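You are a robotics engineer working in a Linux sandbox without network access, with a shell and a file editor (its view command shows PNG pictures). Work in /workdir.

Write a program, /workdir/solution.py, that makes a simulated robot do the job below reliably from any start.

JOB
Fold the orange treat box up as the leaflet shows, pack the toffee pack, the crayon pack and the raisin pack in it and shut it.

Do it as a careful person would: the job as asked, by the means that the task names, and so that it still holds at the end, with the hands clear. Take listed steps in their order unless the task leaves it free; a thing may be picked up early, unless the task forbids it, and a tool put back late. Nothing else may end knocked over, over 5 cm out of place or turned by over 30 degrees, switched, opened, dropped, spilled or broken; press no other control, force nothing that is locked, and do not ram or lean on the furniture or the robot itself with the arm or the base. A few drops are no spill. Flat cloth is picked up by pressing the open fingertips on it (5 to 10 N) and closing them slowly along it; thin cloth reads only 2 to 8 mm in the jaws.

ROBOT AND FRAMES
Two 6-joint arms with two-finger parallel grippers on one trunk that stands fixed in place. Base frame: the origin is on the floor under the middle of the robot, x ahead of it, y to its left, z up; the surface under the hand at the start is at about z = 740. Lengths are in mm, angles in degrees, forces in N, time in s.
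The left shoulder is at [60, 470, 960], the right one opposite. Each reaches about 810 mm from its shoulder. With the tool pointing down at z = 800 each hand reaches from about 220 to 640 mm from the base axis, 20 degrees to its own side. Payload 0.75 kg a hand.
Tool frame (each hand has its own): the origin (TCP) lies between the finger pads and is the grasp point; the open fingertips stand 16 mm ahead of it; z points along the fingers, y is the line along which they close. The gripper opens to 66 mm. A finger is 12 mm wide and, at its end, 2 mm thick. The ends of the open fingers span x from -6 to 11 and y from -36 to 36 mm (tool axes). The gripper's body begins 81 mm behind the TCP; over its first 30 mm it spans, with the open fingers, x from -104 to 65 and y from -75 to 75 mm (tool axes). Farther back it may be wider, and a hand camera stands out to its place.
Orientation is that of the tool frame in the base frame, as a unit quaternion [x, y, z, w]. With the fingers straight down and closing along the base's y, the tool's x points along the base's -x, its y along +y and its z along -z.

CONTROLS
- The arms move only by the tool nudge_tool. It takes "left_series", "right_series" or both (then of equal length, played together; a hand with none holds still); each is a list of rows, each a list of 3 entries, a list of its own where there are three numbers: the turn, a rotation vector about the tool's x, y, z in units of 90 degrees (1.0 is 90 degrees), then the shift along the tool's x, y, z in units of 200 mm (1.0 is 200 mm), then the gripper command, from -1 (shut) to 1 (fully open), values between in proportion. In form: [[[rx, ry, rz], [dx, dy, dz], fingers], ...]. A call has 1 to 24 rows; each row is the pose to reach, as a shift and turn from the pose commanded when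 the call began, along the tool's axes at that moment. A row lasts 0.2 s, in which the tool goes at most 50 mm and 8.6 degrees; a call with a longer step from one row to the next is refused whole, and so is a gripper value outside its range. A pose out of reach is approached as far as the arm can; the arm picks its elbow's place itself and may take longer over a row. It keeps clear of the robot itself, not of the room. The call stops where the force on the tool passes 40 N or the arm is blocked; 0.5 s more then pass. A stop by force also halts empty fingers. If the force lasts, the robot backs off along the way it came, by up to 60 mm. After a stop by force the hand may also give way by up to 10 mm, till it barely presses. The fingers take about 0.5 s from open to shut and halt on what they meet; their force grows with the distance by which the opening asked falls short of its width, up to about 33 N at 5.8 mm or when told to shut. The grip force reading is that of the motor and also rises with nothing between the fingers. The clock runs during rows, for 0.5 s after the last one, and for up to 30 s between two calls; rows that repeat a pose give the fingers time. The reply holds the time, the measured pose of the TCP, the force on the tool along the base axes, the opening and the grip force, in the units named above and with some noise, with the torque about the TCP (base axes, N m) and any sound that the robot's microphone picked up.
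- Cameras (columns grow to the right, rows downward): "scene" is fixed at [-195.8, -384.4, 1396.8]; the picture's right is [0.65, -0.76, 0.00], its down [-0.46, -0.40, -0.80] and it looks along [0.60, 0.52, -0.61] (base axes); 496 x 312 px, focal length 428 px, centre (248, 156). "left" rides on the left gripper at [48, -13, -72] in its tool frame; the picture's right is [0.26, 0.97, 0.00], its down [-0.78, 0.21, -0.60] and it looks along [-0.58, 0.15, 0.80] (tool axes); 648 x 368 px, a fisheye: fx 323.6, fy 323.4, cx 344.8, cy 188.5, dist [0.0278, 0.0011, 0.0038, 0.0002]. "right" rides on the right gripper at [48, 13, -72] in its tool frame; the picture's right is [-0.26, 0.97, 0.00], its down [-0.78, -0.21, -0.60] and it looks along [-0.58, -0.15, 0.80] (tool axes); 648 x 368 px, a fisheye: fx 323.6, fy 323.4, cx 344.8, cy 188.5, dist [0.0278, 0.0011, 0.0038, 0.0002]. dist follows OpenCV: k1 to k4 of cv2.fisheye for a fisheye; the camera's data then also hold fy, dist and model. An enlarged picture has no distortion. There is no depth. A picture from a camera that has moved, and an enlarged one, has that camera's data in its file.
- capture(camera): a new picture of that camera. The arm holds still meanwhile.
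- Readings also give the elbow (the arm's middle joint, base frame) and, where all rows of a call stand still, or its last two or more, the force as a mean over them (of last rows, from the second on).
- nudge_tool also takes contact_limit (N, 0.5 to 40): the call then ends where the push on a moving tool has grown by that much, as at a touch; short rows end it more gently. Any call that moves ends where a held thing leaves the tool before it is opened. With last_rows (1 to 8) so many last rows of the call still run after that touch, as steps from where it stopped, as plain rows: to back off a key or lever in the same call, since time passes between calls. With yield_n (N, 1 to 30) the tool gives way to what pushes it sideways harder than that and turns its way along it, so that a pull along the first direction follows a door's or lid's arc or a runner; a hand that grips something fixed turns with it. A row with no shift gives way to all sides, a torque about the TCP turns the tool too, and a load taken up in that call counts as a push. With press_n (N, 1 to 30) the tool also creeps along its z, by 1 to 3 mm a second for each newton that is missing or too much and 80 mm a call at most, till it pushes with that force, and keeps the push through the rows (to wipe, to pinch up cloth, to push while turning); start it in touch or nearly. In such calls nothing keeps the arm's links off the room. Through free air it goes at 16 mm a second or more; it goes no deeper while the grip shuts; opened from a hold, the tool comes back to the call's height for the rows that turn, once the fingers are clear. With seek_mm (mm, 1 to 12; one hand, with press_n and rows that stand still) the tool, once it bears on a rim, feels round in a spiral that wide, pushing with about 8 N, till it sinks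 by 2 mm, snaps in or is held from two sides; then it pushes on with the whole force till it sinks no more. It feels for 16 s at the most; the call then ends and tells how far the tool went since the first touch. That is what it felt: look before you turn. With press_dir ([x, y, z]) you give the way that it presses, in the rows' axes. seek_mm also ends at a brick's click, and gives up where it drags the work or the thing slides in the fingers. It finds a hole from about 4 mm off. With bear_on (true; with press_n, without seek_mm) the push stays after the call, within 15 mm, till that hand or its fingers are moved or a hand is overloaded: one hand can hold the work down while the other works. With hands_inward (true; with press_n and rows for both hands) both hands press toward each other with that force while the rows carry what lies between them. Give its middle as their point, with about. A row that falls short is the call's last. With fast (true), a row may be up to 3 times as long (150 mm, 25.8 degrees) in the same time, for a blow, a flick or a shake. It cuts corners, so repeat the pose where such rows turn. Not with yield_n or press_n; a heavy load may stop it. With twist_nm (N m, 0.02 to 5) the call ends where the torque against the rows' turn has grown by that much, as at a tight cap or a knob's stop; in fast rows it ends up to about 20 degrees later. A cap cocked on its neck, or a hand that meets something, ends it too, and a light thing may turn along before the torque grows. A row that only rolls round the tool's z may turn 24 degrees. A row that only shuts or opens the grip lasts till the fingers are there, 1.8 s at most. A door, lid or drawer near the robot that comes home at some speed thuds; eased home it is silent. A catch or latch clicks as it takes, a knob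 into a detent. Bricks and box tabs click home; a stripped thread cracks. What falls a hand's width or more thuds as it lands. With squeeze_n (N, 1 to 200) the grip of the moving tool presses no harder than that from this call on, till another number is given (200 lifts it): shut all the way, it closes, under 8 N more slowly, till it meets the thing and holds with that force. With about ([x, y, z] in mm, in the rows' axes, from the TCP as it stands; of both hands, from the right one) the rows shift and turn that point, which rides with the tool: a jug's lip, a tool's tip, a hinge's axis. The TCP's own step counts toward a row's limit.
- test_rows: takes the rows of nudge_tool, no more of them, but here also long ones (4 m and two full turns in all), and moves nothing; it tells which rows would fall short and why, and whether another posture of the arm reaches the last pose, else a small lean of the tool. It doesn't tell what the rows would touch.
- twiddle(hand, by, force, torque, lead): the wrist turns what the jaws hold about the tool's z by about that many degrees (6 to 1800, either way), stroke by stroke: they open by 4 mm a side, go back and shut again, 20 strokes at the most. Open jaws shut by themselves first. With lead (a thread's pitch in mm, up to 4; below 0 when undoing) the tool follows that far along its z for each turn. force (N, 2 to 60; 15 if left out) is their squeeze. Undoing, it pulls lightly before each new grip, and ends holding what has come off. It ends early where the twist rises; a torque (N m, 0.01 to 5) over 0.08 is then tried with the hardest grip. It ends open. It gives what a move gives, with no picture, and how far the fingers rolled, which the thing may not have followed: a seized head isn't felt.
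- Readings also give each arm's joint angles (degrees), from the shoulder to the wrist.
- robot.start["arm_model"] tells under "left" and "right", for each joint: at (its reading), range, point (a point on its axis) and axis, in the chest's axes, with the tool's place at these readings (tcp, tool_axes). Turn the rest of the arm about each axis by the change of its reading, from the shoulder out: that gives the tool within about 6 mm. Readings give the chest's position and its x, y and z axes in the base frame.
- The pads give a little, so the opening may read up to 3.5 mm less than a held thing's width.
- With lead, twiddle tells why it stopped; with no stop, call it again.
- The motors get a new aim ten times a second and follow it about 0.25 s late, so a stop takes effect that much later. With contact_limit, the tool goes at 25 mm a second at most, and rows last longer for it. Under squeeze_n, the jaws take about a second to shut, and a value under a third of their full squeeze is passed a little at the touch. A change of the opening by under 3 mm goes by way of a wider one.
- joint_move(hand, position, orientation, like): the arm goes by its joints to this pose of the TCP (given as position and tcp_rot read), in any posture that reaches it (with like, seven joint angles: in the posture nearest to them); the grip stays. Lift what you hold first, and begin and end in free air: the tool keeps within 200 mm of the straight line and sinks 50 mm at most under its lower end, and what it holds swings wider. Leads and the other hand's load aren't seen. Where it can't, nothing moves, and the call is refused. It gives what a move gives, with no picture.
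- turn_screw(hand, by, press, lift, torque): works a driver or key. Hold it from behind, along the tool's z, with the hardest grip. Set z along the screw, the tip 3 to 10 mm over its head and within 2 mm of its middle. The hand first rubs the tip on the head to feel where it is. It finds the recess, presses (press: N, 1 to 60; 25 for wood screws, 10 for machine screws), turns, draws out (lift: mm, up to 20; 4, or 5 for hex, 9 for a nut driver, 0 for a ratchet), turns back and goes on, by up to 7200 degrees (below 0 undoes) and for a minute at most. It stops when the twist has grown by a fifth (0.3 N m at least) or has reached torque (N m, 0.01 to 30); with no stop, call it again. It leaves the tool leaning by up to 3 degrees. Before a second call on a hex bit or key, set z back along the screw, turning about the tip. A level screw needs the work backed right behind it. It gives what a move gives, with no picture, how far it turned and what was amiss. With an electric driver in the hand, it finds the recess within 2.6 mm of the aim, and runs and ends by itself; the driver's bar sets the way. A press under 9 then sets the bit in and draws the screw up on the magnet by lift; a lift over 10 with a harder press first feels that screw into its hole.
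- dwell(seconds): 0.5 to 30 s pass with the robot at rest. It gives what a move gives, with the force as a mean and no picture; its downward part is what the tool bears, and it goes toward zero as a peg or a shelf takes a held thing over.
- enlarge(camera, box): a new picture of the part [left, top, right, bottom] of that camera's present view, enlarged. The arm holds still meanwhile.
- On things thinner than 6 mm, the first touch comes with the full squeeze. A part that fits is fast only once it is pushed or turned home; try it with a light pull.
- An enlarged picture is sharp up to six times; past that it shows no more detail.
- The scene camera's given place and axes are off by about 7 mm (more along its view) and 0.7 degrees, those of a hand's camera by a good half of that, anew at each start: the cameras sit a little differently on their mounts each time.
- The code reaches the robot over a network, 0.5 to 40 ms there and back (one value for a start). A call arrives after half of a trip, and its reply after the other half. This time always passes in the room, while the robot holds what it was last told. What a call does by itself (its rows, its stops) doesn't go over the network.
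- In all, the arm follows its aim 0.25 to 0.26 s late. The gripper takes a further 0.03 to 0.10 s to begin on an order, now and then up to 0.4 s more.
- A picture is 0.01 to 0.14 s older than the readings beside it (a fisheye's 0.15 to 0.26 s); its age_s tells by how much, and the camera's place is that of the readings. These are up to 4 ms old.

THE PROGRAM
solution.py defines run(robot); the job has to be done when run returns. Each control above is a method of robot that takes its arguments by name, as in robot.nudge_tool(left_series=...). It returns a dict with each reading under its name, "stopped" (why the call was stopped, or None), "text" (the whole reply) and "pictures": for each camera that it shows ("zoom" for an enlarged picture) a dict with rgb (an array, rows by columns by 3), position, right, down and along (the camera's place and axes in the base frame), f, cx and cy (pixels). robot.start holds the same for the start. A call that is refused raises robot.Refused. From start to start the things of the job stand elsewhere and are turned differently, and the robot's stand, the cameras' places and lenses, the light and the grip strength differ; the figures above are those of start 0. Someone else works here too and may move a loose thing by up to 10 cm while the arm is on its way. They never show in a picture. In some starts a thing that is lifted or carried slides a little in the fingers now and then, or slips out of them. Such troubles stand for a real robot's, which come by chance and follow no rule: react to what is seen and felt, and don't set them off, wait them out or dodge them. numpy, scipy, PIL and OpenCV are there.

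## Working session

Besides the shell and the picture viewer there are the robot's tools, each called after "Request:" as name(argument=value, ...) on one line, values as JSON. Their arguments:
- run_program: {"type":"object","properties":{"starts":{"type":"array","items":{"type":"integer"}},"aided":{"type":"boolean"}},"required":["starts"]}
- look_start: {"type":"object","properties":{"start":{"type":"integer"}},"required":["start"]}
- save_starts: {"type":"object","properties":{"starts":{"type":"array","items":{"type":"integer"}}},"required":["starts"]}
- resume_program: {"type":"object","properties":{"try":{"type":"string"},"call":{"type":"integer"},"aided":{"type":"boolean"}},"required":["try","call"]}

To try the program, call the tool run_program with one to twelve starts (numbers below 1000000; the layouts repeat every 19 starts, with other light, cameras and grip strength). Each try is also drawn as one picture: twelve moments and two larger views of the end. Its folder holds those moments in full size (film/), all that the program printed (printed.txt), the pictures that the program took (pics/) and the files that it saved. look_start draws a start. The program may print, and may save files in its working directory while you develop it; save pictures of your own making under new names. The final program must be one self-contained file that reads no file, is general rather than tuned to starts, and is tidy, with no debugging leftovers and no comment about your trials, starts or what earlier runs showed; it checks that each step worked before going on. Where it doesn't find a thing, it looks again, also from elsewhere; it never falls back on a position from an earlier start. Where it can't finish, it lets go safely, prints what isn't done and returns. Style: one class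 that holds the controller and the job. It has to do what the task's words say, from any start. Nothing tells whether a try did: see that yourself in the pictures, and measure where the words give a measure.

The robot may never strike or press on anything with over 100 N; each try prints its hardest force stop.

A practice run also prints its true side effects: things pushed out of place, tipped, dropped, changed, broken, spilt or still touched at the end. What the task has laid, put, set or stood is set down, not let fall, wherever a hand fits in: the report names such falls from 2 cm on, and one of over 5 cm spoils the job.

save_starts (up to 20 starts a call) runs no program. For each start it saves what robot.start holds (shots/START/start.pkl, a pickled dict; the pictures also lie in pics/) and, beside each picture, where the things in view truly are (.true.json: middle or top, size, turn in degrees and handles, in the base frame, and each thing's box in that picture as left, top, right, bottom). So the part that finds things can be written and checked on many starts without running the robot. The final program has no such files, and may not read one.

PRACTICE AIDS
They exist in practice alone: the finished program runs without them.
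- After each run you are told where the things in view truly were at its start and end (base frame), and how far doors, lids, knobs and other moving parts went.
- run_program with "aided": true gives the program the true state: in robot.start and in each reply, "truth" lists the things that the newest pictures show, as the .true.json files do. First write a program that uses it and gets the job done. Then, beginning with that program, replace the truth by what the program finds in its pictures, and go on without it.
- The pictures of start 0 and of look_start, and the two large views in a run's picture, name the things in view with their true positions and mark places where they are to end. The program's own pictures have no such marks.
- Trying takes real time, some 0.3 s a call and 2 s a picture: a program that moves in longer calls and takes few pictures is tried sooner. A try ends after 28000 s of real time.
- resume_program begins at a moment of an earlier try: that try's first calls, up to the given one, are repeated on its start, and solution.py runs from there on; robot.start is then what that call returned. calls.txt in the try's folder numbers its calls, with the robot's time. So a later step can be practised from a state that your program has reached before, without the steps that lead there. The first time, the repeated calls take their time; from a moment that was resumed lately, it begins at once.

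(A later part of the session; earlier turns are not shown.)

Request:
run_program(starts=[1024,1025,1026,1027,1028,1029,1030,1042,1031,1034,1036,1039])

```text
start 1024: the program ran to its end; ended at 963 s after 498 calls; force stops 0; side effects: none; picture: runs/101_start1024/film.png
truly, at the start (base frame, mm): orange treat box middle [337.0, 163.0, 741.0], turned -77.0 degrees; toffee pack middle [303.0, -159.0, 749.0], turned -89.0 degrees; orange treat box inside top [341.0, 164.0, 743.0], turned -77.0 degrees; crayon pack middle [469.0, -44.0, 748.0], turned -103.0 degrees; raisin pack middle [549.0, -149.0, 749.0], turned -64.0 degrees; orange treat box right inner wall middle [373.0, 4.0, 741.0], turned to 0.0 degrees (shut 90.0, open 0.0); orange treat box right wall top middle [367.0, 31.0, 741.0], turned to -0.0 degrees (shut 90.0, open 0.0); orange treat box right front ear middle [287.0, 47.0, 741.0], turned to -0.0 degrees (shut 90.0, open 0.0); orange treat box right outer wall middle [361.0, 58.0, 741.0], turned to -0.0 degrees (shut 90.0, open 0.0); orange treat box front wall middle [263.0, 147.0, 741.0], turned to 0.0 degrees (shut 90.0, open 0.0); orange treat box back wall middle [411.0, 180.0, 741.0], turned to -0.0 degrees (shut 90.0, open 0.0); orange treat box right back ear middle [432.0, 80.0, 741.0], turned to 0.0 degrees (shut 90.0, open 0.0); orange treat box left outer wall middle [313.0, 269.0, 741.0], turned to -0.0 degrees (shut 90.0, open 0.0); orange treat box left front ear middle [241.0, 246.0, 741.0], turned to -0.0 degrees (shut 90.0, open 0.0); orange treat box left back ear middle [387.0, 279.0, 741.0], turned to 0.0 degrees (shut 90.0, open 0.0); orange treat box left wall top middle [307.0, 296.0, 741.0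], turned to -0.0 degrees (shut 90.0, open 0.0)
truly, at the end (base frame, mm): orange treat box inside top [394.0, 80.0, 743.0], turned -89.0 degrees; orange treat box left wall top middle [388.0, 160.0, 791.0], turned to 82.6 degrees (shut 90.0, open 0.0); orange treat box left front ear middle [356.0, 159.0, 767.0], turned to 89.5 degrees (shut 90.0, open 0.0); orange treat box left outer wall middle [388.0, 163.0, 766.0], turned to 89.4 degrees (shut 90.0, open 0.0); orange treat box left inner wall middle [388.0, 156.0, 768.0], turned to 96.5 degrees (shut 90.0, open 0.0); orange treat box left lid wing middle [388.0, 152.0, 771.0], turned to 88.7 degrees (shut 90.0, open 0.0); tipped twine middle [420.0, 416.0, 742.0]; mug middle [597.0, -330.0, 927.0], turned -160.0 degrees; orange treat box right wall top middle [392.0, -1.0, 791.0], turned to 81.8 degrees (shut 90.0, open 0.0); orange treat box lid middle [390.0, 79.0, 788.0], turned to 91.1 degrees (shut 90.0, open 0.0); eyelet bucket middle [360.0, 565.0, 812.0], turned 147.0 degrees; ball of twine middle [574.0, 359.0, 776.0], turned -57.0 degrees; orange treat box right front ear middle [360.0, -1.0, 767.0], turned to 89.4 degrees (shut 90.0, open 0.0); orange treat box front wall middle [336.0, 78.0, 765.0], turned to 82.8 degrees (shut 90.0, open 0.0); orange treat box tuck flap middle [341.0, 78.0, 765.0], turned to 88.2 degrees (shut 90.0, open 0.0); orange treat box right outer wall middle [392.0, -4.0, 766.0], turned to 89.5 degrees (shut 90.0, open 0.0)
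truly, parts that move: orange treat box right inner wall turns from 90 (shut) to 0 (open) degrees: 0 at the start, 0 to 110.6 on the way, 97.3 at the end; orange treat box right wall top turns from 90 (shut) to 0 (open) degrees: -0 at the start, -0 to 97.4 on the way, 81.8 at the end; orange treat box right front ear turns from 90 (shut) to 0 (open) degrees: -0 at the start, -27.7 to 159.6 on the way, 89.4 at the end; orange treat box right outer wall turns from 90 (shut) to 0 (open) degrees: -0 at the start, -0.1 to 91.4 on the way, 89.5 at the end; orange treat box front wall turns from 90 (shut) to 0 (open) degrees: 0 at the start, 0 to 146.2 on the way, 82.8 at the end; orange treat box back wall turns from 90 (shut) to 0 (open) degrees: -0 at the start, -0.1 to 92.6 on the way, 91.6 at the end; orange treat box right back ear turns from 90 (shut) to 0 (open) degrees: 0 at the start, -26.6 to 162.2 on the way, 89.4 at the end; orange treat box left outer wall turns from 90 (shut) to 0 (open) degrees: -0 at the start, -0.1 to 90 on the way, 89.4 at the end
The box is folded, packed and shut.

start 1025: the program ran to its end; ended at 1037 s after 556 calls; force stops 0; side effects: none; picture: runs/101_start1025/film.png
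truly, at the start (base frame, mm): orange treat box middle [406.0, 111.0, 741.0], turned -64.0 degrees; toffee pack middle [359.0, -102.0, 749.0], turned -63.0 degrees; orange treat box inside top [410.0, 113.0, 743.0], turned -64.0 degrees; crayon pack middle [472.0, -165.0, 748.0], turned -81.0 degrees; raisin pack middle [488.0, -102.0, 749.0], turned -63.0 degrees; orange treat box left front ear middle [295.0, 171.0, 741.0], turned to -0.0 degrees (shut 90.0, open 0.0); orange treat box front wall middle [338.0, 79.0, 741.0], turned to 0.0 degrees (shut 90.0, open 0.0); orange treat box right front ear middle [383.0, -13.0, 741.0], turned to -0.0 degrees (shut 90.0, open 0.0); orange treat box left outer wall middle [360.0, 209.0, 741.0], turned to -0.0 degrees (shut 90.0, open 0.0); orange treat box left wall top middle [348.0, 234.0, 741.0], turned to -0.0 degrees (shut 90.0, open 0.0); orange treat box right inner wall middle [477.0, -36.0, 741.0], turned to 0.0 degrees (shut 90.0, open 0.0); orange treat box right wall top middle [465.0, -11.0, 741.0], turned to -0.0 degrees (shut 90.0, open 0.0); orange treat box left inner wall middle [336.0, 258.0, 741.0], turned to 0.0 degrees (shut 90.0, open 0.0); orange treat box right outer wall middle [453.0, 14.0, 741.0], turned to -0.0 degrees (shut 90.0, open 0.0); orange treat box left back ear middle [430.0, 236.0, 741.0], turned to 0.0 degrees (shut 90.0, open 0.0); orange treat box back wall middle [475.0, 144.0, 741.0], turned to -0.0 degrees (shut 90.0, open 0.0)
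truly, at the end (base frame, mm): orange treat box middle [379.0, 78.0, 741.0], turned -90.0 degrees; orange treat box inside top [383.0, 78.0, 743.0], turned -90.0 degrees; orange treat box left wall top middle [379.0, 158.0, 791.0], turned to 82.6 degrees (shut 90.0, open 0.0); orange treat box left front ear middle [347.0, 159.0, 767.0], turned to 89.4 degrees (shut 90.0, open 0.0); orange treat box left outer wall middle [379.0, 162.0, 766.0], turned to 89.4 degrees (shut 90.0, open 0.0); orange treat box left inner wall middle [379.0, 155.0, 768.0], turned to 96.5 degrees (shut 90.0, open 0.0); orange treat box left lid wing middle [379.0, 151.0, 771.0], turned to 88.7 degrees (shut 90.0, open 0.0); orange treat box lid middle [379.0, 78.0, 788.0], turned to 91.1 degrees (shut 90.0, open 0.0); orange treat box right wall top middle [378.0, -2.0, 791.0], turned to 82.0 degrees (shut 90.0, open 0.0); orange treat box front wall middle [324.0, 79.0, 765.0], turned to 82.9 degrees (shut 90.0, open 0.0); orange treat box tuck flap middle [330.0, 78.0, 765.0], turned to 88.2 degrees (shut 90.0, open 0.0); orange treat box right front ear middle [346.0, -2.0, 767.0], turned to 89.4 degrees (shut 90.0, open 0.0); orange treat box right outer wall middle [378.0, -5.0, 766.0], turned to 89.5 degrees (shut 90.0, open 0.0); orange treat box right inner wall middle [378.0, 2.0, 768.0], turned to 97.1 degrees (shut 90.0, open 0.0); orange treat box right lid wing middle [378.0, 6.0, 771.0], turned to 88.7 degrees (shut 90.0, open 0.0); orange treat box back wall middle [429.0, 78.0, 766.0], turned to 91.6 degrees (shut 90.0, open 0.0)
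truly, parts that move: orange treat box left front ear turns from 90 (shut) to 0 (open) degrees: -0 at the start, -37.5 to 155.5 on the way, 89.4 at the end; orange treat box front wall turns from 90 (shut) to 0 (open) degrees: 0 at the start, 0 to 146.5 on the way, 82.9 at the end; orange treat box right front ear turns from 90 (shut) to 0 (open) degrees: -0 at the start, -28.7 to 158.4 on the way, 89.4 at the end; orange treat box left outer wall turns from 90 (shut) to 0 (open) degrees: -0 at the start, -0.1 to 90.4 on the way, 89.4 at the end; orange treat box left wall top turns from 90 (shut) to 0 (open) degrees: -0 at the start, -0.5 to 94.6 on the way, 82.6 at the end; orange treat box right inner wall turns from 90 (shut) to 0 (open) degrees: 0 at the start, 0 to 111.3 on the way, 97.1 at the end; orange treat box right wall top turns from 90 (shut) to 0 (open) degrees: -0 at the start, -0 to 94.7 on the way, 82 at the end; orange treat box left inner wall turns from 90 (shut) to 0 (open) degrees: 0 at the start, 0 to 109 on the way, 96.5 at the end
The box is folded, packed and shut.

start 1026: the program ran to its end; ended at 1012 s after 551 calls; force stops 0; side effects: none; picture: runs/101_start1026/film.png
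truly, at the start (base frame, mm): orange treat box middle [400.0, 152.0, 741.0], turned -62.0 degrees; toffee pack middle [276.0, -139.0, 749.0], turned -56.0 degrees; orange treat box inside top [404.0, 154.0, 743.0], turned -62.0 degrees; crayon pack middle [388.0, -91.0, 748.0], turned -65.0 degrees; raisin pack middle [421.0, -159.0, 749.0], turned -90.0 degrees; orange treat box front wall middle [334.0, 116.0, 741.0], turned to 0.0 degrees (shut 90.0, open 0.0); orange treat box left outer wall middle [349.0, 247.0, 741.0], turned to -0.0 degrees (shut 90.0, open 0.0); orange treat box back wall middle [467.0, 188.0, 741.0], turned to -0.0 degrees (shut 90.0, open 0.0); orange treat box left front ear middle [286.0, 206.0, 741.0], turned to -0.0 degrees (shut 90.0, open 0.0); orange treat box left wall top middle [336.0, 271.0, 741.0], turned to -0.0 degrees (shut 90.0, open 0.0); orange treat box left back ear middle [417.0, 277.0, 741.0], turned to 0.0 degrees (shut 90.0, open 0.0); orange treat box left inner wall middle [323.0, 295.0, 741.0], turned to 0.0 degrees (shut 90.0, open 0.0); orange treat box right outer wall middle [452.0, 57.0, 741.0], turned to -0.0 degrees (shut 90.0, open 0.0); orange treat box right front ear middle [383.0, 26.0, 741.0], turned to -0.0 degrees (shut 90.0, open 0.0); orange treat box right back ear middle [514.0, 97.0, 741.0], turned to 0.0 degrees (shut 90.0, open 0.0); orange treat box lid middle [533.0, 223.0, 741.0], turned to -0.0 degrees (shut 90.0, open 0.0)
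truly, at the end (base frame, mm): orange treat box inside top [396.0, 73.0, 743.0], turned -86.0 degrees; handle tip middle [309.0, 392.0, 746.0], turned 0.0 degrees; orange treat box left wall top middle [386.0, 153.0, 791.0], turned to 86.6 degrees (shut 90.0, open 0.0); handle tip middle [309.0, 440.0, 746.0], turned 0.0 degrees; orange treat box left outer wall middle [386.0, 156.0, 766.0], turned to 89.4 degrees (shut 90.0, open 0.0); tipped twine middle [420.0, 416.0, 742.0]; orange treat box left front ear middle [354.0, 150.0, 767.0], turned to 89.4 degrees (shut 90.0, open 0.0); orange treat box left lid wing middle [387.0, 145.0, 771.0], turned to 88.7 degrees (shut 90.0, open 0.0); orange treat box left inner wall middle [386.0, 149.0, 767.0], turned to 92.6 degrees (shut 90.0, open 0.0); mug middle [597.0, -330.0, 927.0], turned -160.0 degrees; orange treat box right wall top middle [398.0, -7.0, 791.0], turned to 83.6 degrees (shut 90.0, open 0.0); orange treat box right front ear middle [366.0, -10.0, 767.0], turned to 89.4 degrees (shut 90.0, open 0.0); eyelet bucket middle [360.0, 565.0, 812.0], turned 147.0 degrees; ball of twine middle [573.0, 367.0, 776.0], turned -60.0 degrees; orange treat box right outer wall middle [399.0, -11.0, 766.0], turned to 89.4 degrees (shut 90.0, open 0.0); orange treat box lid middle [392.0, 73.0, 788.0], turned to 91.1 degrees (shut 90.0, open 0.0)
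truly, parts that move: orange treat box front wall turns from 90 (shut) to 0 (open) degrees: 0 at the start, 0 to 146.1 on the way, 83.2 at the end; orange treat box left outer wall turns from 90 (shut) to 0 (open) degrees: -0 at the start, -0.1 to 90.3 on the way, 89.4 at the end; orange treat box back wall turns from 90 (shut) to 0 (open) degrees: -0 at the start, -0 to 92.7 on the way, 91.6 at the end; orange treat box left front ear turns from 90 (shut) to 0 (open) degrees: -0 at the start, -36.3 to 155.9 on the way, 89.4 at the end; orange treat box left wall top turns from 90 (shut) to 0 (open) degrees: -0 at the start, -0.6 to 96.3 on the way, 86.6 at the end; orange treat box left back ear turns from 90 (shut) to 0 (open) degrees: 0 at the start, -39.1 to 158.6 on the way, 89.4 at the end; orange treat box left inner wall turns from 90 (shut) to 0 (open) degrees: 0 at the start, 0 to 110 on the way, 92.6 at the end; orange treat box right outer wall turns from 90 (shut) to 0 (open) degrees: -0 at the start, -5.9 to 90.8 on the way, 89.4 at the end
Setback while packing: the toffee pack is not in the fingers.
The box is folded, packed and shut.

start 1027: the program ran to its end; ended at 1036 s after 553 calls; force stops 0; side effects: none; picture: runs/101_start1027/film.png
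truly, at the start (base frame, mm): orange treat box middle [301.0, 156.0, 741.0], turned -80.0 degrees; toffee pack middle [288.0, -147.0, 749.0], turned -65.0 degrees; orange treat box inside top [304.0, 157.0, 743.0], turned -80.0 degrees; crayon pack middle [526.0, -20.0, 748.0], turned -84.0 degrees; raisin pack middle [424.0, -157.0, 749.0], turned -95.0 degrees; orange treat box right inner wall middle [330.0, -4.0, 741.0], turned to 0.0 degrees (shut 90.0, open 0.0); orange treat box right wall top middle [325.0, 23.0, 741.0], turned to -0.0 degrees (shut 90.0, open 0.0); orange treat box front wall middle [226.0, 143.0, 741.0], turned to 0.0 degrees (shut 90.0, open 0.0); orange treat box right outer wall middle [320.0, 50.0, 741.0], turned to -0.0 degrees (shut 90.0, open 0.0); orange treat box right front ear middle [245.0, 43.0, 741.0], turned to -0.0 degrees (shut 90.0, open 0.0); orange treat box right back ear middle [392.0, 69.0, 741.0], turned to 0.0 degrees (shut 90.0, open 0.0); orange treat box back wall middle [375.0, 170.0, 741.0], turned to -0.0 degrees (shut 90.0, open 0.0); orange treat box left front ear middle [209.0, 243.0, 741.0], turned to -0.0 degrees (shut 90.0, open 0.0); orange treat box left outer wall middle [281.0, 263.0, 741.0], turned to -0.0 degrees (shut 90.0, open 0.0); mug middle [597.0, -330.0, 927.0], turned -160.0 degrees; orange treat box left wall top middle [276.0, 290.0, 741.0], turned to -0.0 degrees (shut 90.0, open 0.0)
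truly, at the end (base frame, mm): orange treat box inside top [383.0, 75.0, 743.0], turned -89.0 degrees; orange treat box left wall top middle [377.0, 155.0, 791.0], turned to 84.4 degrees (shut 90.0, open 0.0); handle tip middle [309.0, 392.0, 746.0], turned 0.0 degrees; orange treat box left front ear middle [345.0, 154.0, 767.0], turned to 89.5 degrees (shut 90.0, open 0.0); orange treat box left outer wall middle [377.0, 158.0, 766.0], turned to 89.4 degrees (shut 90.0, open 0.0); orange treat box left inner wall middle [377.0, 151.0, 767.0], turned to 94.8 degrees (shut 90.0, open 0.0); orange treat box left lid wing middle [377.0, 147.0, 771.0], turned to 88.7 degrees (shut 90.0, open 0.0); tipped twine middle [420.0, 416.0, 742.0]; orange treat box right wall top middle [381.0, -5.0, 791.0], turned to 83.2 degrees (shut 90.0, open 0.0); mug middle [597.0, -330.0, 927.0], turned -160.0 degrees; orange treat box lid middle [379.0, 75.0, 788.0], turned to 91.1 degrees (shut 90.0, open 0.0); orange treat box right front ear middle [349.0, -6.0, 767.0], turned to 89.4 degrees (shut 90.0, open 0.0); eyelet bucket middle [360.0, 565.0, 812.0], turned 147.0 degrees; orange treat box right outer wall middle [381.0, -9.0, 766.0], turned to 89.4 degrees (shut 90.0, open 0.0); orange treat box right inner wall middle [381.0, -1.0, 768.0], turned to 95.9 degrees (shut 90.0, open 0.0); orange treat box right lid wing middle [381.0, 3.0, 771.0], turned to 88.7 degrees (shut 90.0, open 0.0)
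truly, parts that move: orange treat box right inner wall turns from 90 (shut) to 0 (open) degrees: 0 at the start, 0 to 109.9 on the way, 95.9 at the end; orange treat box right wall top turns from 90 (shut) to 0 (open) degrees: -0 at the start, -0 to 97.4 on the way, 83.2 at the end; orange treat box front wall turns from 90 (shut) to 0 (open) degrees: 0 at the start, 0 to 146.4 on the way, 83 at the end; orange treat box right outer wall turns from 90 (shut) to 0 (open) degrees: -0 at the start, -0.1 to 90.5 on the way, 89.4 at the end; orange treat box right front ear turns from 90 (shut) to 0 (open) degrees: -0 at the start, -28.2 to 161.4 on the way, 89.4 at the end; orange treat box right back ear turns from 90 (shut) to 0 (open) degrees: 0 at the start, -24.6 to 158.5 on the way, 89.4 at the end; orange treat box back wall turns from 90 (shut) to 0 (open) degrees: -0 at the start, -0 to 92.6 on the way, 91.6 at the end; orange treat box left front ear turns from 90 (shut) to 0 (open) degrees: -0 at the start, -37.2 to 156.7 on the way, 89.5 at the end
The box is folded, packed and shut.

start 1028: the program ran to its end; ended at 967 s after 512 calls; force stops 0; side effects: none; picture: runs/101_start1028/film.png
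truly, at the start (base frame, mm): orange treat box middle [371.0, 100.0, 741.0], turned -81.0 degrees; toffee pack middle [311.0, -162.0, 749.0], turned -96.0 degrees; orange treat box inside top [375.0, 101.0, 743.0], turned -81.0 degrees; crayon pack middle [408.0, -173.0, 748.0], turned -83.0 degrees; raisin pack middle [524.0, -33.0, 749.0], turned -93.0 degrees; orange treat box front wall middle [297.0, 88.0, 741.0], turned to 0.0 degrees (shut 90.0, open 0.0); orange treat box left front ear middle [282.0, 189.0, 741.0], turned to -0.0 degrees (shut 90.0, open 0.0); orange treat box right front ear middle [314.0, -13.0, 741.0], turned to -0.0 degrees (shut 90.0, open 0.0); orange treat box left outer wall middle [354.0, 207.0, 741.0], turned to -0.0 degrees (shut 90.0, open 0.0); orange treat box left wall top middle [350.0, 234.0, 741.0], turned to -0.0 degrees (shut 90.0, open 0.0); orange treat box right inner wall middle [397.0, -61.0, 741.0], turned to 0.0 degrees (shut 90.0, open 0.0); orange treat box right outer wall middle [388.0, -7.0, 741.0], turned to -0.0 degrees (shut 90.0, open 0.0); orange treat box right wall top middle [393.0, -34.0, 741.0], turned to -0.0 degrees (shut 90.0, open 0.0); orange treat box back wall middle [447.0, 112.0, 741.0], turned to -0.0 degrees (shut 90.0, open 0.0); mug middle [597.0, -330.0, 927.0], turned -160.0 degrees; orange treat box left inner wall middle [346.0, 261.0, 741.0], turned to 0.0 degrees (shut 90.0, open 0.0)
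truly, at the end (base frame, mm): orange treat box middle [387.0, 71.0, 741.0], turned -90.0 degrees; orange treat box inside top [391.0, 71.0, 743.0], turned -90.0 degrees; orange treat box left wall top middle [388.0, 151.0, 791.0], turned to 82.4 degrees (shut 90.0, open 0.0); orange treat box left front ear middle [355.0, 151.0, 767.0], turned to 89.5 degrees (shut 90.0, open 0.0); orange treat box left outer wall middle [388.0, 154.0, 766.0], turned to 89.4 degrees (shut 90.0, open 0.0); orange treat box left inner wall middle [388.0, 147.0, 768.0], turned to 96.6 degrees (shut 90.0, open 0.0); orange treat box left lid wing middle [388.0, 143.0, 771.0], turned to 88.7 degrees (shut 90.0, open 0.0); mug middle [597.0, -330.0, 927.0], turned -160.0 degrees; orange treat box right wall top middle [387.0, -9.0, 791.0], turned to 82.3 degrees (shut 90.0, open 0.0); orange treat box right front ear middle [354.0, -9.0, 767.0], turned to 89.4 degrees (shut 90.0, open 0.0); orange treat box lid middle [387.0, 71.0, 788.0], turned to 91.1 degrees (shut 90.0, open 0.0); orange treat box right outer wall middle [386.0, -13.0, 766.0], turned to 89.4 degrees (shut 90.0, open 0.0); orange treat box right inner wall middle [387.0, -6.0, 768.0], turned to 96.8 degrees (shut 90.0, open 0.0); orange treat box right lid wing middle [387.0, -2.0, 771.0], turned to 88.7 degrees (shut 90.0, open 0.0); orange treat box front wall middle [333.0, 71.0, 765.0], turned to 82.8 degrees (shut 90.0, open 0.0); orange treat box tuck flap middle [338.0, 71.0, 765.0], turned to 88.2 degrees (shut 90.0, open 0.0)
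truly, parts that move: orange treat box front wall turns from 90 (shut) to 0 (open) degrees: 0 at the start, 0 to 146.5 on the way, 82.8 at the end; orange treat box left front ear turns from 90 (shut) to 0 (open) degrees: -0 at the start, -38.6 to 161 on the way, 89.5 at the end; orange treat box right front ear turns from 90 (shut) to 0 (open) degrees: -0 at the start, -29.1 to 155.3 on the way, 89.4 at the end; orange treat box left outer wall turns from 90 (shut) to 0 (open) degrees: -0 at the start, -0.1 to 90.5 on the way, 89.4 at the end; orange treat box left wall top turns from 90 (shut) to 0 (open) degrees: -0 at the start, -0.9 to 98.4 on the way, 82.4 at the end; orange treat box right inner wall turns from 90 (shut) to 0 (open) degrees: 0 at the start, 0 to 111.3 on the way, 96.8 at the end; orange treat box right outer wall turns from 90 (shut) to 0 (open) degrees: -0 at the start, -0.1 to 91.4 on the way, 89.4 at the end; orange treat box right wall top turns from 90 (shut) to 0 (open) degrees: -0 at the start, -0 to 95.2 on the way, 82.3 at the end
The box is folded, packed and shut.

start 1029: the program ran to its end; ended at 1032 s after 556 calls; force stops 0; side effects: none; picture: runs/101_start1029/film.png
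truly, at the start (base frame, mm): orange treat box middle [320.0, 91.0, 741.0], turned -64.0 degrees; toffee pack middle [257.0, -163.0, 749.0], turned -57.0 degrees; orange treat box inside top [323.0, 92.0, 743.0], turned -64.0 degrees; crayon pack middle [524.0, -23.0, 748.0], turned -87.0 degrees; raisin pack middle [493.0, -107.0, 749.0], turned -101.0 degrees; orange treat box right inner wall middle [390.0, -56.0, 741.0], turned to 0.0 degrees (shut 90.0, open 0.0); orange treat box right wall top middle [379.0, -32.0, 741.0], turned to -0.0 degrees (shut 90.0, open 0.0); orange treat box right outer wall middle [367.0, -7.0, 741.0], turned to -0.0 degrees (shut 90.0, open 0.0); orange treat box right front ear middle [297.0, -34.0, 741.0], turned to -0.0 degrees (shut 90.0, open 0.0); mug middle [597.0, -330.0, 927.0], turned -160.0 degrees; orange treat box right back ear middle [431.0, 31.0, 741.0], turned to 0.0 degrees (shut 90.0, open 0.0); orange treat box left outer wall middle [273.0, 188.0, 741.0], turned to -0.0 degrees (shut 90.0, open 0.0); orange treat box back wall middle [389.0, 124.0, 741.0], turned to -0.0 degrees (shut 90.0, open 0.0); orange treat box left back ear middle [343.0, 215.0, 741.0], turned to 0.0 degrees (shut 90.0, open 0.0); orange treat box left wall top middle [261.0, 213.0, 741.0], turned to -0.0 degrees (shut 90.0, open 0.0); orange treat box front wall middle [252.0, 58.0, 741.0], turned to 0.0 degrees (shut 90.0, open 0.0)
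truly, at the end (base frame, mm): orange treat box inside top [379.0, 88.0, 743.0], turned -87.0 degrees; orange treat box left wall top middle [371.0, 168.0, 791.0], turned to 84.8 degrees (shut 90.0, open 0.0); orange treat box left front ear middle [338.0, 166.0, 767.0], turned to 89.5 degrees (shut 90.0, open 0.0); orange treat box left outer wall middle [370.0, 171.0, 766.0], turned to 89.4 degrees (shut 90.0, open 0.0); orange treat box left lid wing middle [371.0, 160.0, 771.0], turned to 88.7 degrees (shut 90.0, open 0.0); orange treat box left inner wall middle [371.0, 164.0, 767.0], turned to 94.3 degrees (shut 90.0, open 0.0); tipped twine middle [420.0, 416.0, 742.0]; ball of twine middle [531.0, 312.0, 776.0], turned -58.0 degrees; mug middle [597.0, -330.0, 927.0], turned -160.0 degrees; orange treat box lid middle [375.0, 87.0, 788.0], turned to 91.1 degrees (shut 90.0, open 0.0); orange treat box right wall top middle [379.0, 7.0, 791.0], turned to 81.5 degrees (shut 90.0, open 0.0); orange treat box right front ear middle [347.0, 6.0, 767.0], turned to 89.4 degrees (shut 90.0, open 0.0); orange treat box front wall middle [320.0, 85.0, 765.0], turned to 83.0 degrees (shut 90.0, open 0.0); orange treat box tuck flap middle [326.0, 85.0, 765.0], turned to 88.2 degrees (shut 90.0, open 0.0); orange treat box right outer wall middle [379.0, 4.0, 766.0], turned to 89.5 degrees (shut 90.0, open 0.0); orange treat box right inner wall middle [379.0, 11.0, 768.0], turned to 97.5 degrees (shut 90.0, open 0.0)
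truly, parts that move: orange treat box right inner wall turns from 90 (shut) to 0 (open) degrees: 0 at the start, 0 to 113 on the way, 97.5 at the end; orange treat box right wall top turns from 90 (shut) to 0 (open) degrees: -0 at the start, -0 to 95.7 on the way, 81.5 at the end; orange treat box right outer wall turns from 90 (shut) to 0 (open) degrees: -0 at the start, -0.1 to 91.4 on the way, 89.5 at the end; orange treat box right front ear turns from 90 (shut) to 0 (open) degrees: -0 at the start, -28.6 to 154.7 on the way, 89.4 at the end; orange treat box right back ear turns from 90 (shut) to 0 (open) degrees: 0 at the start, -28.7 to 162.7 on the way, 89.4 at the end; orange treat box left outer wall turns from 90 (shut) to 0 (open) degrees: -0 at the start, -0.2 to 90 on the way, 89.4 at the end; orange treat box back wall turns from 90 (shut) to 0 (open) degrees: -0 at the start, -0 to 92.7 on the way, 91.6 at the end; orange treat box left back ear turns from 90 (shut) to 0 (open) degrees: 0 at the start, -39.9 to 161.6 on the way, 89.4 at the end
Setback while laying it out: the toffee pack is not in the fingers.
The box is folded, packed and shut.

start 1030: the program ran to its end; ended at 1000 s after 537 calls; force stops 0; side effects: none; picture: runs/101_start1030/film.png
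truly, at the start (base frame, mm): orange treat box middle [372.0, 101.0, 741.0], turned -117.0 degrees; toffee pack middle [262.0, -110.0, 749.0], turned -96.0 degrees; orange treat box inside top [375.0, 99.0, 743.0], turned -117.0 degrees; crayon pack middle [360.0, -141.0, 748.0], turned -96.0 degrees; raisin pack middle [453.0, -165.0, 749.0], turned -65.0 degrees; mug middle [597.0, -330.0, 927.0], turned -160.0 degrees; orange treat box right inner wall middle [297.0, -44.0, 741.0], turned to 0.0 degrees (shut 90.0, open 0.0); orange treat box right back ear middle [391.0, -24.0, 741.0], turned to 0.0 degrees (shut 90.0, open 0.0); orange treat box right lid wing middle [465.0, -49.0, 741.0], turned to 0.0 degrees (shut 90.0, open 0.0); orange treat box right wall top middle [309.0, -20.0, 741.0], turned to -0.0 degrees (shut 90.0, open 0.0); orange treat box right outer wall middle [322.0, 5.0, 741.0], turned to -0.0 degrees (shut 90.0, open 0.0); orange treat box front wall middle [305.0, 135.0, 741.0], turned to 0.0 degrees (shut 90.0, open 0.0); orange treat box right front ear middle [259.0, 44.0, 741.0], turned to -0.0 degrees (shut 90.0, open 0.0); orange treat box left front ear middle [352.0, 225.0, 741.0], turned to -0.0 degrees (shut 90.0, open 0.0); hole punch lever middle [637.0, -450.0, 938.0], turned to -0.0 degrees (shut 0.0, open 16.0); orange treat box left outer wall middle [421.0, 196.0, 741.0], turned to -0.0 degrees (shut 90.0, open 0.0)
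truly, at the end (base frame, mm): orange treat box inside top [398.0, 70.0, 743.0], turned -89.0 degrees; orange treat box left wall top middle [392.0, 150.0, 791.0], turned to 83.0 degrees (shut 90.0, open 0.0); orange treat box left front ear middle [360.0, 149.0, 767.0], turned to 89.4 degrees (shut 90.0, open 0.0); orange treat box left outer wall middle [392.0, 153.0, 766.0], turned to 89.4 degrees (shut 90.0, open 0.0); orange treat box left inner wall middle [392.0, 146.0, 768.0], turned to 96.1 degrees (shut 90.0, open 0.0); orange treat box left lid wing middle [392.0, 142.0, 771.0], turned to 88.7 degrees (shut 90.0, open 0.0); orange treat box right wall top middle [396.0, -11.0, 791.0], turned to 83.5 degrees (shut 90.0, open 0.0); mug middle [597.0, -330.0, 927.0], turned -160.0 degrees; orange treat box right front ear middle [363.0, -11.0, 767.0], turned to 89.4 degrees (shut 90.0, open 0.0); orange treat box right outer wall middle [396.0, -14.0, 766.0], turned to 89.4 degrees (shut 90.0, open 0.0); orange treat box lid middle [394.0, 69.0, 788.0], turned to 91.1 degrees (shut 90.0, open 0.0); orange treat box right inner wall middle [395.0, -7.0, 768.0], turned to 95.6 degrees (shut 90.0, open 0.0); orange treat box right lid wing middle [395.0, -3.0, 771.0], turned to 88.7 degrees (shut 90.0, open 0.0); orange treat box front wall middle [339.0, 68.0, 765.0], turned to 83.0 degrees (shut 90.0, open 0.0); orange treat box tuck flap middle [345.0, 68.0, 765.0], turned to 88.2 degrees (shut 90.0, open 0.0); orange treat box back wall middle [445.0, 71.0, 766.0], turned to 91.6 degrees (shut 90.0, open 0.0)
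truly, parts that move: orange treat box right inner wall turns from 90 (shut) to 0 (open) degrees: 0 at the start, 0 to 110.7 on the way, 95.6 at the end; orange treat box right back ear turns from 90 (shut) to 0 (open) degrees: 0 at the start, -23.1 to 165.9 on the way, 89.4 at the end; orange treat box right lid wing turns from 90 (shut) to 0 (open) degrees: 0 at the start, 0 to 147.2 on the way, 88.7 at the end; orange treat box right wall top turns from 90 (shut) to 0 (open) degrees: -0 at the start, -0 to 97.3 on the way, 83.5 at the end; orange treat box right outer wall turns from 90 (shut) to 0 (open) degrees: -0 at the start, -0.2 to 91.7 on the way, 89.4 at the end; orange treat box front wall turns from 90 (shut) to 0 (open) degrees: 0 at the start, 0 to 146.4 on the way, 83 at the end; orange treat box right front ear turns from 90 (shut) to 0 (open) degrees: -0 at the start, -28.5 to 157.5 on the way, 89.4 at the end; orange treat box left front ear turns from 90 (shut) to 0 (open) degrees: -0 at the start, -37.6 to 154.8 on the way, 89.4 at the end
The box is folded, packed and shut.

start 1042: the program ran to its end; ended at 1034 s after 549 calls; force stops 0; side effects: none; picture: runs/101_start1042/film.png
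truly, at the start (base frame, mm): orange treat box middle [438.0, 126.0, 741.0], turned -74.0 degrees; toffee pack middle [367.0, -118.0, 749.0], turned -93.0 degrees; orange treat box inside top [441.0, 127.0, 743.0], turned -74.0 degrees; crayon pack middle [462.0, -114.0, 748.0], turned -107.0 degrees; raisin pack middle [552.0, -127.0, 749.0], turned -109.0 degrees; orange treat box front wall middle [365.0, 104.0, 741.0], turned to 0.0 degrees (shut 90.0, open 0.0); orange treat box left front ear middle [337.0, 202.0, 741.0], turned to -0.0 degrees (shut 90.0, open 0.0); orange treat box right front ear middle [395.0, 7.0, 741.0], turned to -0.0 degrees (shut 90.0, open 0.0); orange treat box left outer wall middle [407.0, 229.0, 741.0], turned to -0.0 degrees (shut 90.0, open 0.0); orange treat box left wall top middle [399.0, 256.0, 741.0], turned to -0.0 degrees (shut 90.0, open 0.0); orange treat box left inner wall middle [392.0, 282.0, 741.0], turned to 0.0 degrees (shut 90.0, open 0.0); orange treat box right outer wall middle [468.0, 22.0, 741.0], turned to -0.0 degrees (shut 90.0, open 0.0); orange treat box right inner wall middle [484.0, -31.0, 741.0], turned to 0.0 degrees (shut 90.0, open 0.0); orange treat box right wall top middle [476.0, -5.0, 741.0], turned to -0.0 degrees (shut 90.0, open 0.0); orange treat box back wall middle [511.0, 147.0, 741.0], turned to -0.0 degrees (shut 90.0, open 0.0); orange treat box left back ear middle [480.0, 245.0, 741.0], turned to 0.0 degrees (shut 90.0, open 0.0)
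truly, at the end (base frame, mm): orange treat box inside top [391.0, 74.0, 743.0], turned -90.0 degrees; orange treat box left wall top middle [388.0, 154.0, 791.0], turned to 83.2 degrees (shut 90.0, open 0.0); handle tip middle [359.0, 392.0, 746.0], turned 0.0 degrees; orange treat box left front ear middle [355.0, 154.0, 767.0], turned to 89.4 degrees (shut 90.0, open 0.0); orange treat box left outer wall middle [388.0, 157.0, 766.0], turned to 89.4 degrees (shut 90.0, open 0.0); orange treat box left inner wall middle [387.0, 150.0, 768.0], turned to 95.9 degrees (shut 90.0, open 0.0); orange treat box left lid wing middle [387.0, 146.0, 771.0], turned to 88.7 degrees (shut 90.0, open 0.0); handle tip middle [359.0, 440.0, 746.0], turned 0.0 degrees; tipped twine middle [470.0, 416.0, 742.0]; orange treat box right wall top middle [387.0, -7.0, 791.0], turned to 83.1 degrees (shut 90.0, open 0.0); orange treat box lid middle [388.0, 74.0, 788.0], turned to 91.1 degrees (shut 90.0, open 0.0); orange treat box right front ear middle [355.0, -6.0, 767.0], turned to 89.4 degrees (shut 90.0, open 0.0); orange treat box right outer wall middle [387.0, -10.0, 766.0], turned to 89.4 degrees (shut 90.0, open 0.0); orange treat box right inner wall middle [387.0, -3.0, 768.0], turned to 96.0 degrees (shut 90.0, open 0.0); orange treat box front wall middle [333.0, 74.0, 765.0], turned to 83.0 degrees (shut 90.0, open 0.0); orange treat box right lid wing middle [387.0, 1.0, 771.0], turned to 88.7 degrees (shut 90.0, open 0.0)
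truly, parts that move: orange treat box front wall turns from 90 (shut) to 0 (open) degrees: 0 at the start, 0 to 146.3 on the way, 83 at the end; orange treat box left front ear turns from 90 (shut) to 0 (open) degrees: -0 at the start, -38.1 to 153.7 on the way, 89.4 at the end; orange treat box right front ear turns from 90 (shut) to 0 (open) degrees: -0 at the start, -28.5 to 155.6 on the way, 89.4 at the end; orange treat box left outer wall turns from 90 (shut) to 0 (open) degrees: -0 at the start, -0.1 to 90.4 on the way, 89.4 at the end; orange treat box left wall top turns from 90 (shut) to 0 (open) degrees: -0 at the start, -0.8 to 94.7 on the way, 83.2 at the end; orange treat box left inner wall turns from 90 (shut) to 0 (open) degrees: 0 at the start, 0 to 110.6 on the way, 95.9 at the end; orange treat box right outer wall turns from 90 (shut) to 0 (open) degrees: -0 at the start, -0.7 to 91.9 on the way, 89.4 at the end; orange treat box right inner wall turns from 90 (shut) to 0 (open) degrees: 0 at the start, 0 to 109.5 on the way, 96 at the end
Setback while packing: the raisin pack is not in the fingers.
The box is folded, packed and shut.

start 1031: the program ran to its end; ended at 972 s after 507 calls; force stops 0; side effects: none; picture: runs/101_start1031/film.png
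truly, at the start (base frame, mm): orange treat box middle [399.0, 89.0, 741.0], turned -88.0 degrees; toffee pack middle [337.0, -168.0, 749.0], turned -99.0 degrees; orange treat box inside top [403.0, 89.0, 743.0], turned -88.0 degrees; crayon pack middle [540.0, -110.0, 748.0], turned -93.0 degrees; raisin pack middle [519.0, -186.0, 749.0], turned -90.0 degrees; mug middle [647.0, -380.0, 927.0], turned -160.0 degrees; orange treat box front wall middle [323.0, 86.0, 741.0], turned to 0.0 degrees (shut 90.0, open 0.0); orange treat box right inner wall middle [405.0, -74.0, 741.0], turned to 0.0 degrees (shut 90.0, open 0.0); orange treat box left front ear middle [321.0, 188.0, 741.0], turned to -0.0 degrees (shut 90.0, open 0.0); orange treat box left outer wall middle [395.0, 197.0, 741.0], turned to -0.0 degrees (shut 90.0, open 0.0); orange treat box right wall top middle [404.0, -47.0, 741.0], turned to -0.0 degrees (shut 90.0, open 0.0); orange treat box left wall top middle [394.0, 224.0, 741.0], turned to -0.0 degrees (shut 90.0, open 0.0); orange treat box right front ear middle [328.0, -16.0, 741.0], turned to -0.0 degrees (shut 90.0, open 0.0); orange treat box left inner wall middle [393.0, 251.0, 741.0], turned to 0.0 degrees (shut 90.0, open 0.0); orange treat box back wall middle [475.0, 91.0, 741.0], turned to -0.0 degrees (shut 90.0, open 0.0); orange treat box right outer wall middle [403.0, -19.0, 741.0], turned to -0.0 degrees (shut 90.0, open 0.0)
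truly, at the end (base frame, mm): orange treat box inside top [393.0, 77.0, 743.0], turned -89.0 degrees; handle tip middle [359.0, 342.0, 746.0], turned 0.0 degrees; orange treat box left wall top middle [387.0, 157.0, 791.0], turned to 85.3 degrees (shut 90.0, open 0.0); orange treat box left front ear middle [355.0, 157.0, 767.0], turned to 89.4 degrees (shut 90.0, open 0.0); orange treat box left outer wall middle [387.0, 161.0, 766.0], turned to 89.4 degrees (shut 90.0, open 0.0); orange treat box left lid wing middle [387.0, 150.0, 771.0], turned to 88.7 degrees (shut 90.0, open 0.0); orange treat box left inner wall middle [387.0, 154.0, 767.0], turned to 93.9 degrees (shut 90.0, open 0.0); tipped twine middle [470.0, 366.0, 742.0]; eyelet bucket middle [410.0, 515.0, 812.0], turned 147.0 degrees; orange treat box right wall top middle [390.0, -3.0, 791.0], turned to 82.9 degrees (shut 90.0, open 0.0); orange treat box lid middle [389.0, 77.0, 788.0], turned to 91.1 degrees (shut 90.0, open 0.0); orange treat box right front ear middle [358.0, -4.0, 767.0], turned to 89.4 degrees (shut 90.0, open 0.0); orange treat box right outer wall middle [390.0, -6.0, 766.0], turned to 89.4 degrees (shut 90.0, open 0.0); orange treat box front wall middle [334.0, 76.0, 765.0], turned to 83.0 degrees (shut 90.0, open 0.0); orange treat box tuck flap middle [340.0, 76.0, 765.0], turned to 88.2 degrees (shut 90.0, open 0.0); orange treat box right inner wall middle [390.0, 1.0, 768.0], turned to 96.2 degrees (shut 90.0, open 0.0)
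truly, parts that move: orange treat box front wall turns from 90 (shut) to 0 (open) degrees: 0 at the start, 0 to 146 on the way, 83 at the end; orange treat box right inner wall turns from 90 (shut) to 0 (open) degrees: 0 at the start, 0 to 110.1 on the way, 96.2 at the end; orange treat box left front ear turns from 90 (shut) to 0 (open) degrees: -0 at the start, -37.8 to 157.9 on the way, 89.4 at the end; orange treat box left outer wall turns from 90 (shut) to 0 (open) degrees: -0 at the start, -0.1 to 90.2 on the way, 89.4 at the end; orange treat box right wall top turns from 90 (shut) to 0 (open) degrees: -0 at the start, -0 to 94.8 on the way, 82.9 at the end; orange treat box left wall top turns from 90 (shut) to 0 (open) degrees: -0 at the start, -0.6 to 95 on the way, 85.3 at the end; orange treat box right front ear turns from 90 (shut) to 0 (open) degrees: -0 at the start, -27.1 to 160.6 on the way, 89.4 at the end; orange treat box left inner wall turns from 90 (shut) to 0 (open) degrees: 0 at the start, 0 to 110.5 on the way, 93.9 at the end
Setback while packing: the toffee pack is not in the fingers.
The box is folded, packed and shut.

start 1034: the program ran to its end; ended at 967 s after 509 calls; force stops 0; side effects: none; picture: runs/101_start1034/film.png
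truly, at the start (base frame, mm): orange treat box middle [352.0, 73.0, 741.0], turned -120.0 degrees; toffee pack middle [312.0, -162.0, 749.0], turned -100.0 degrees; orange treat box inside top [355.0, 71.0, 743.0], turned -120.0 degrees; crayon pack middle [414.0, -150.0, 748.0], turned -97.0 degrees; raisin pack middle [518.0, -164.0, 749.0], turned -94.0 degrees; mug middle [597.0, -330.0, 927.0], turned -160.0 degrees; orange treat box front wall middle [286.0, 111.0, 741.0], turned to 0.0 degrees (shut 90.0, open 0.0); orange treat box back wall middle [418.0, 35.0, 741.0], turned to -0.0 degrees (shut 90.0, open 0.0); orange treat box right outer wall middle [298.0, -21.0, 741.0], turned to -0.0 degrees (shut 90.0, open 0.0); orange treat box left outer wall middle [405.0, 167.0, 741.0], turned to -0.0 degrees (shut 90.0, open 0.0); orange treat box right front ear middle [236.0, 22.0, 741.0], turned to -0.0 degrees (shut 90.0, open 0.0); orange treat box right back ear middle [366.0, -53.0, 741.0], turned to 0.0 degrees (shut 90.0, open 0.0); orange treat box left front ear middle [338.0, 199.0, 741.0], turned to -0.0 degrees (shut 90.0, open 0.0); orange treat box left back ear middle [467.0, 125.0, 741.0], turned to 0.0 degrees (shut 90.0, open 0.0); orange treat box right wall top middle [284.0, -45.0, 741.0], turned to -0.0 degrees (shut 90.0, open 0.0); orange treat box left wall top middle [419.0, 191.0, 741.0], turned to -0.0 degrees (shut 90.0, open 0.0)
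truly, at the end (base frame, mm): orange treat box middle [384.0, 68.0, 741.0], turned -91.0 degrees; orange treat box inside top [388.0, 68.0, 743.0], turned -91.0 degrees; orange treat box left wall top middle [386.0, 148.0, 791.0], turned to 84.8 degrees (shut 90.0, open 0.0); orange treat box left front ear middle [353.0, 149.0, 767.0], turned to 89.4 degrees (shut 90.0, open 0.0); orange treat box left outer wall middle [386.0, 152.0, 766.0], turned to 89.4 degrees (shut 90.0, open 0.0); orange treat box left inner wall middle [385.0, 144.0, 767.0], turned to 94.4 degrees (shut 90.0, open 0.0); orange treat box left lid wing middle [385.0, 140.0, 771.0], turned to 88.7 degrees (shut 90.0, open 0.0); mug middle [597.0, -330.0, 927.0], turned -160.0 degrees; orange treat box right wall top middle [383.0, -12.0, 791.0], turned to 84.5 degrees (shut 90.0, open 0.0); ball of twine middle [573.0, 308.0, 776.0], turned -68.0 degrees; orange treat box right front ear middle [351.0, -12.0, 767.0], turned to 89.4 degrees (shut 90.0, open 0.0); orange treat box right outer wall middle [383.0, -16.0, 766.0], turned to 89.4 degrees (shut 90.0, open 0.0); orange treat box lid middle [384.0, 68.0, 788.0], turned to 91.1 degrees (shut 90.0, open 0.0); orange treat box right inner wall middle [383.0, -8.0, 767.0], turned to 94.7 degrees (shut 90.0, open 0.0); orange treat box right lid wing middle [383.0, -4.0, 771.0], turned to 88.7 degrees (shut 90.0, open 0.0); orange treat box front wall middle [330.0, 69.0, 766.0], turned to 83.2 degrees (shut 90.0, open 0.0)
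truly, parts that move: orange treat box front wall turns from 90 (shut) to 0 (open) degrees: 0 at the start, 0 to 146.1 on the way, 83.2 at the end; orange treat box back wall turns from 90 (shut) to 0 (open) degrees: -0 at the start, -0 to 92.6 on the way, 91.6 at the end; orange treat box right outer wall turns from 90 (shut) to 0 (open) degrees: -0 at the start, -0.9 to 92 on the way, 89.4 at the end; orange treat box left outer wall turns from 90 (shut) to 0 (open) degrees: -0 at the start, -0.1 to 90.3 on the way, 89.4 at the end; orange treat box right front ear turns from 90 (shut) to 0 (open) degrees: -0 at the start, -27.6 to 160.4 on the way, 89.4 at the end; orange treat box right back ear turns from 90 (shut) to 0 (open) degrees: 0 at the start, -20.6 to 163 on the way, 89.4 at the end; orange treat box left front ear turns from 90 (shut) to 0 (open) degrees: -0 at the start, -37.3 to 160.2 on the way, 89.4 at the end; orange treat box left back ear turns from 90 (shut) to 0 (open) degrees: 0 at the start, -39.7 to 157.1 on the way, 89.4 at the end
The box is folded, packed and shut.

start 1036: the program ran to its end; ended at 994 s after 529 calls; force stops 0; side effects: none; picture: runs/101_start1036/film.png
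truly, at the start (base frame, mm): orange treat box middle [360.0, 168.0, 741.0], turned -98.0 degrees; toffee pack middle [399.0, -58.0, 749.0], turned -65.0 degrees; orange treat box inside top [364.0, 167.0, 743.0], turned -98.0 degrees; crayon pack middle [266.0, -131.0, 748.0], turned -116.0 degrees; raisin pack middle [449.0, -165.0, 749.0], turned -70.0 degrees; orange treat box front wall middle [285.0, 178.0, 741.0], turned to 0.0 degrees (shut 90.0, open 0.0); orange treat box right outer wall middle [346.0, 61.0, 741.0], turned to -0.0 degrees (shut 90.0, open 0.0); orange treat box right front ear middle [273.0, 76.0, 741.0], turned to -0.0 degrees (shut 90.0, open 0.0); orange treat box right wall top middle [342.0, 33.0, 741.0], turned to -0.0 degrees (shut 90.0, open 0.0); orange treat box back wall middle [436.0, 158.0, 741.0], turned to -0.0 degrees (shut 90.0, open 0.0); orange treat box right inner wall middle [339.0, 6.0, 741.0], turned to 0.0 degrees (shut 90.0, open 0.0); orange treat box right back ear middle [421.0, 57.0, 741.0], turned to 0.0 degrees (shut 90.0, open 0.0); orange treat box left outer wall middle [375.0, 275.0, 741.0], turned to -0.0 degrees (shut 90.0, open 0.0); orange treat box left front ear middle [300.0, 279.0, 741.0], turned to -0.0 degrees (shut 90.0, open 0.0); mug middle [597.0, -330.0, 927.0], turned -160.0 degrees; orange treat box left back ear middle [448.0, 259.0, 741.0], turned to 0.0 degrees (shut 90.0, open 0.0)
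truly, at the end (base frame, mm): orange treat box inside top [395.0, 75.0, 743.0], turned -88.0 degrees; orange treat box left wall top middle [388.0, 155.0, 791.0], turned to 82.9 degrees (shut 90.0, open 0.0); orange treat box left front ear middle [356.0, 154.0, 767.0], turned to 89.4 degrees (shut 90.0, open 0.0); orange treat box left outer wall middle [388.0, 158.0, 766.0], turned to 89.4 degrees (shut 90.0, open 0.0); orange treat box left inner wall middle [388.0, 151.0, 768.0], turned to 96.2 degrees (shut 90.0, open 0.0); orange treat box left lid wing middle [388.0, 147.0, 771.0], turned to 88.7 degrees (shut 90.0, open 0.0); tipped twine middle [420.0, 416.0, 742.0]; mug middle [597.0, -330.0, 927.0], turned -160.0 degrees; orange treat box right wall top middle [394.0, -5.0, 791.0], turned to 82.6 degrees (shut 90.0, open 0.0); orange treat box lid middle [391.0, 75.0, 788.0], turned to 91.1 degrees (shut 90.0, open 0.0); orange treat box right front ear middle [362.0, -7.0, 767.0], turned to 89.4 degrees (shut 90.0, open 0.0); orange treat box right outer wall middle [394.0, -9.0, 766.0], turned to 89.4 degrees (shut 90.0, open 0.0); orange treat box right inner wall middle [394.0, -2.0, 768.0], turned to 96.5 degrees (shut 90.0, open 0.0); orange treat box front wall middle [337.0, 73.0, 765.0], turned to 83.0 degrees (shut 90.0, open 0.0); orange treat box tuck flap middle [342.0, 73.0, 765.0], turned to 88.2 degrees (shut 90.0, open 0.0); orange treat box right lid wing middle [394.0, 2.0, 771.0], turned to 88.7 degrees (shut 90.0, open 0.0)
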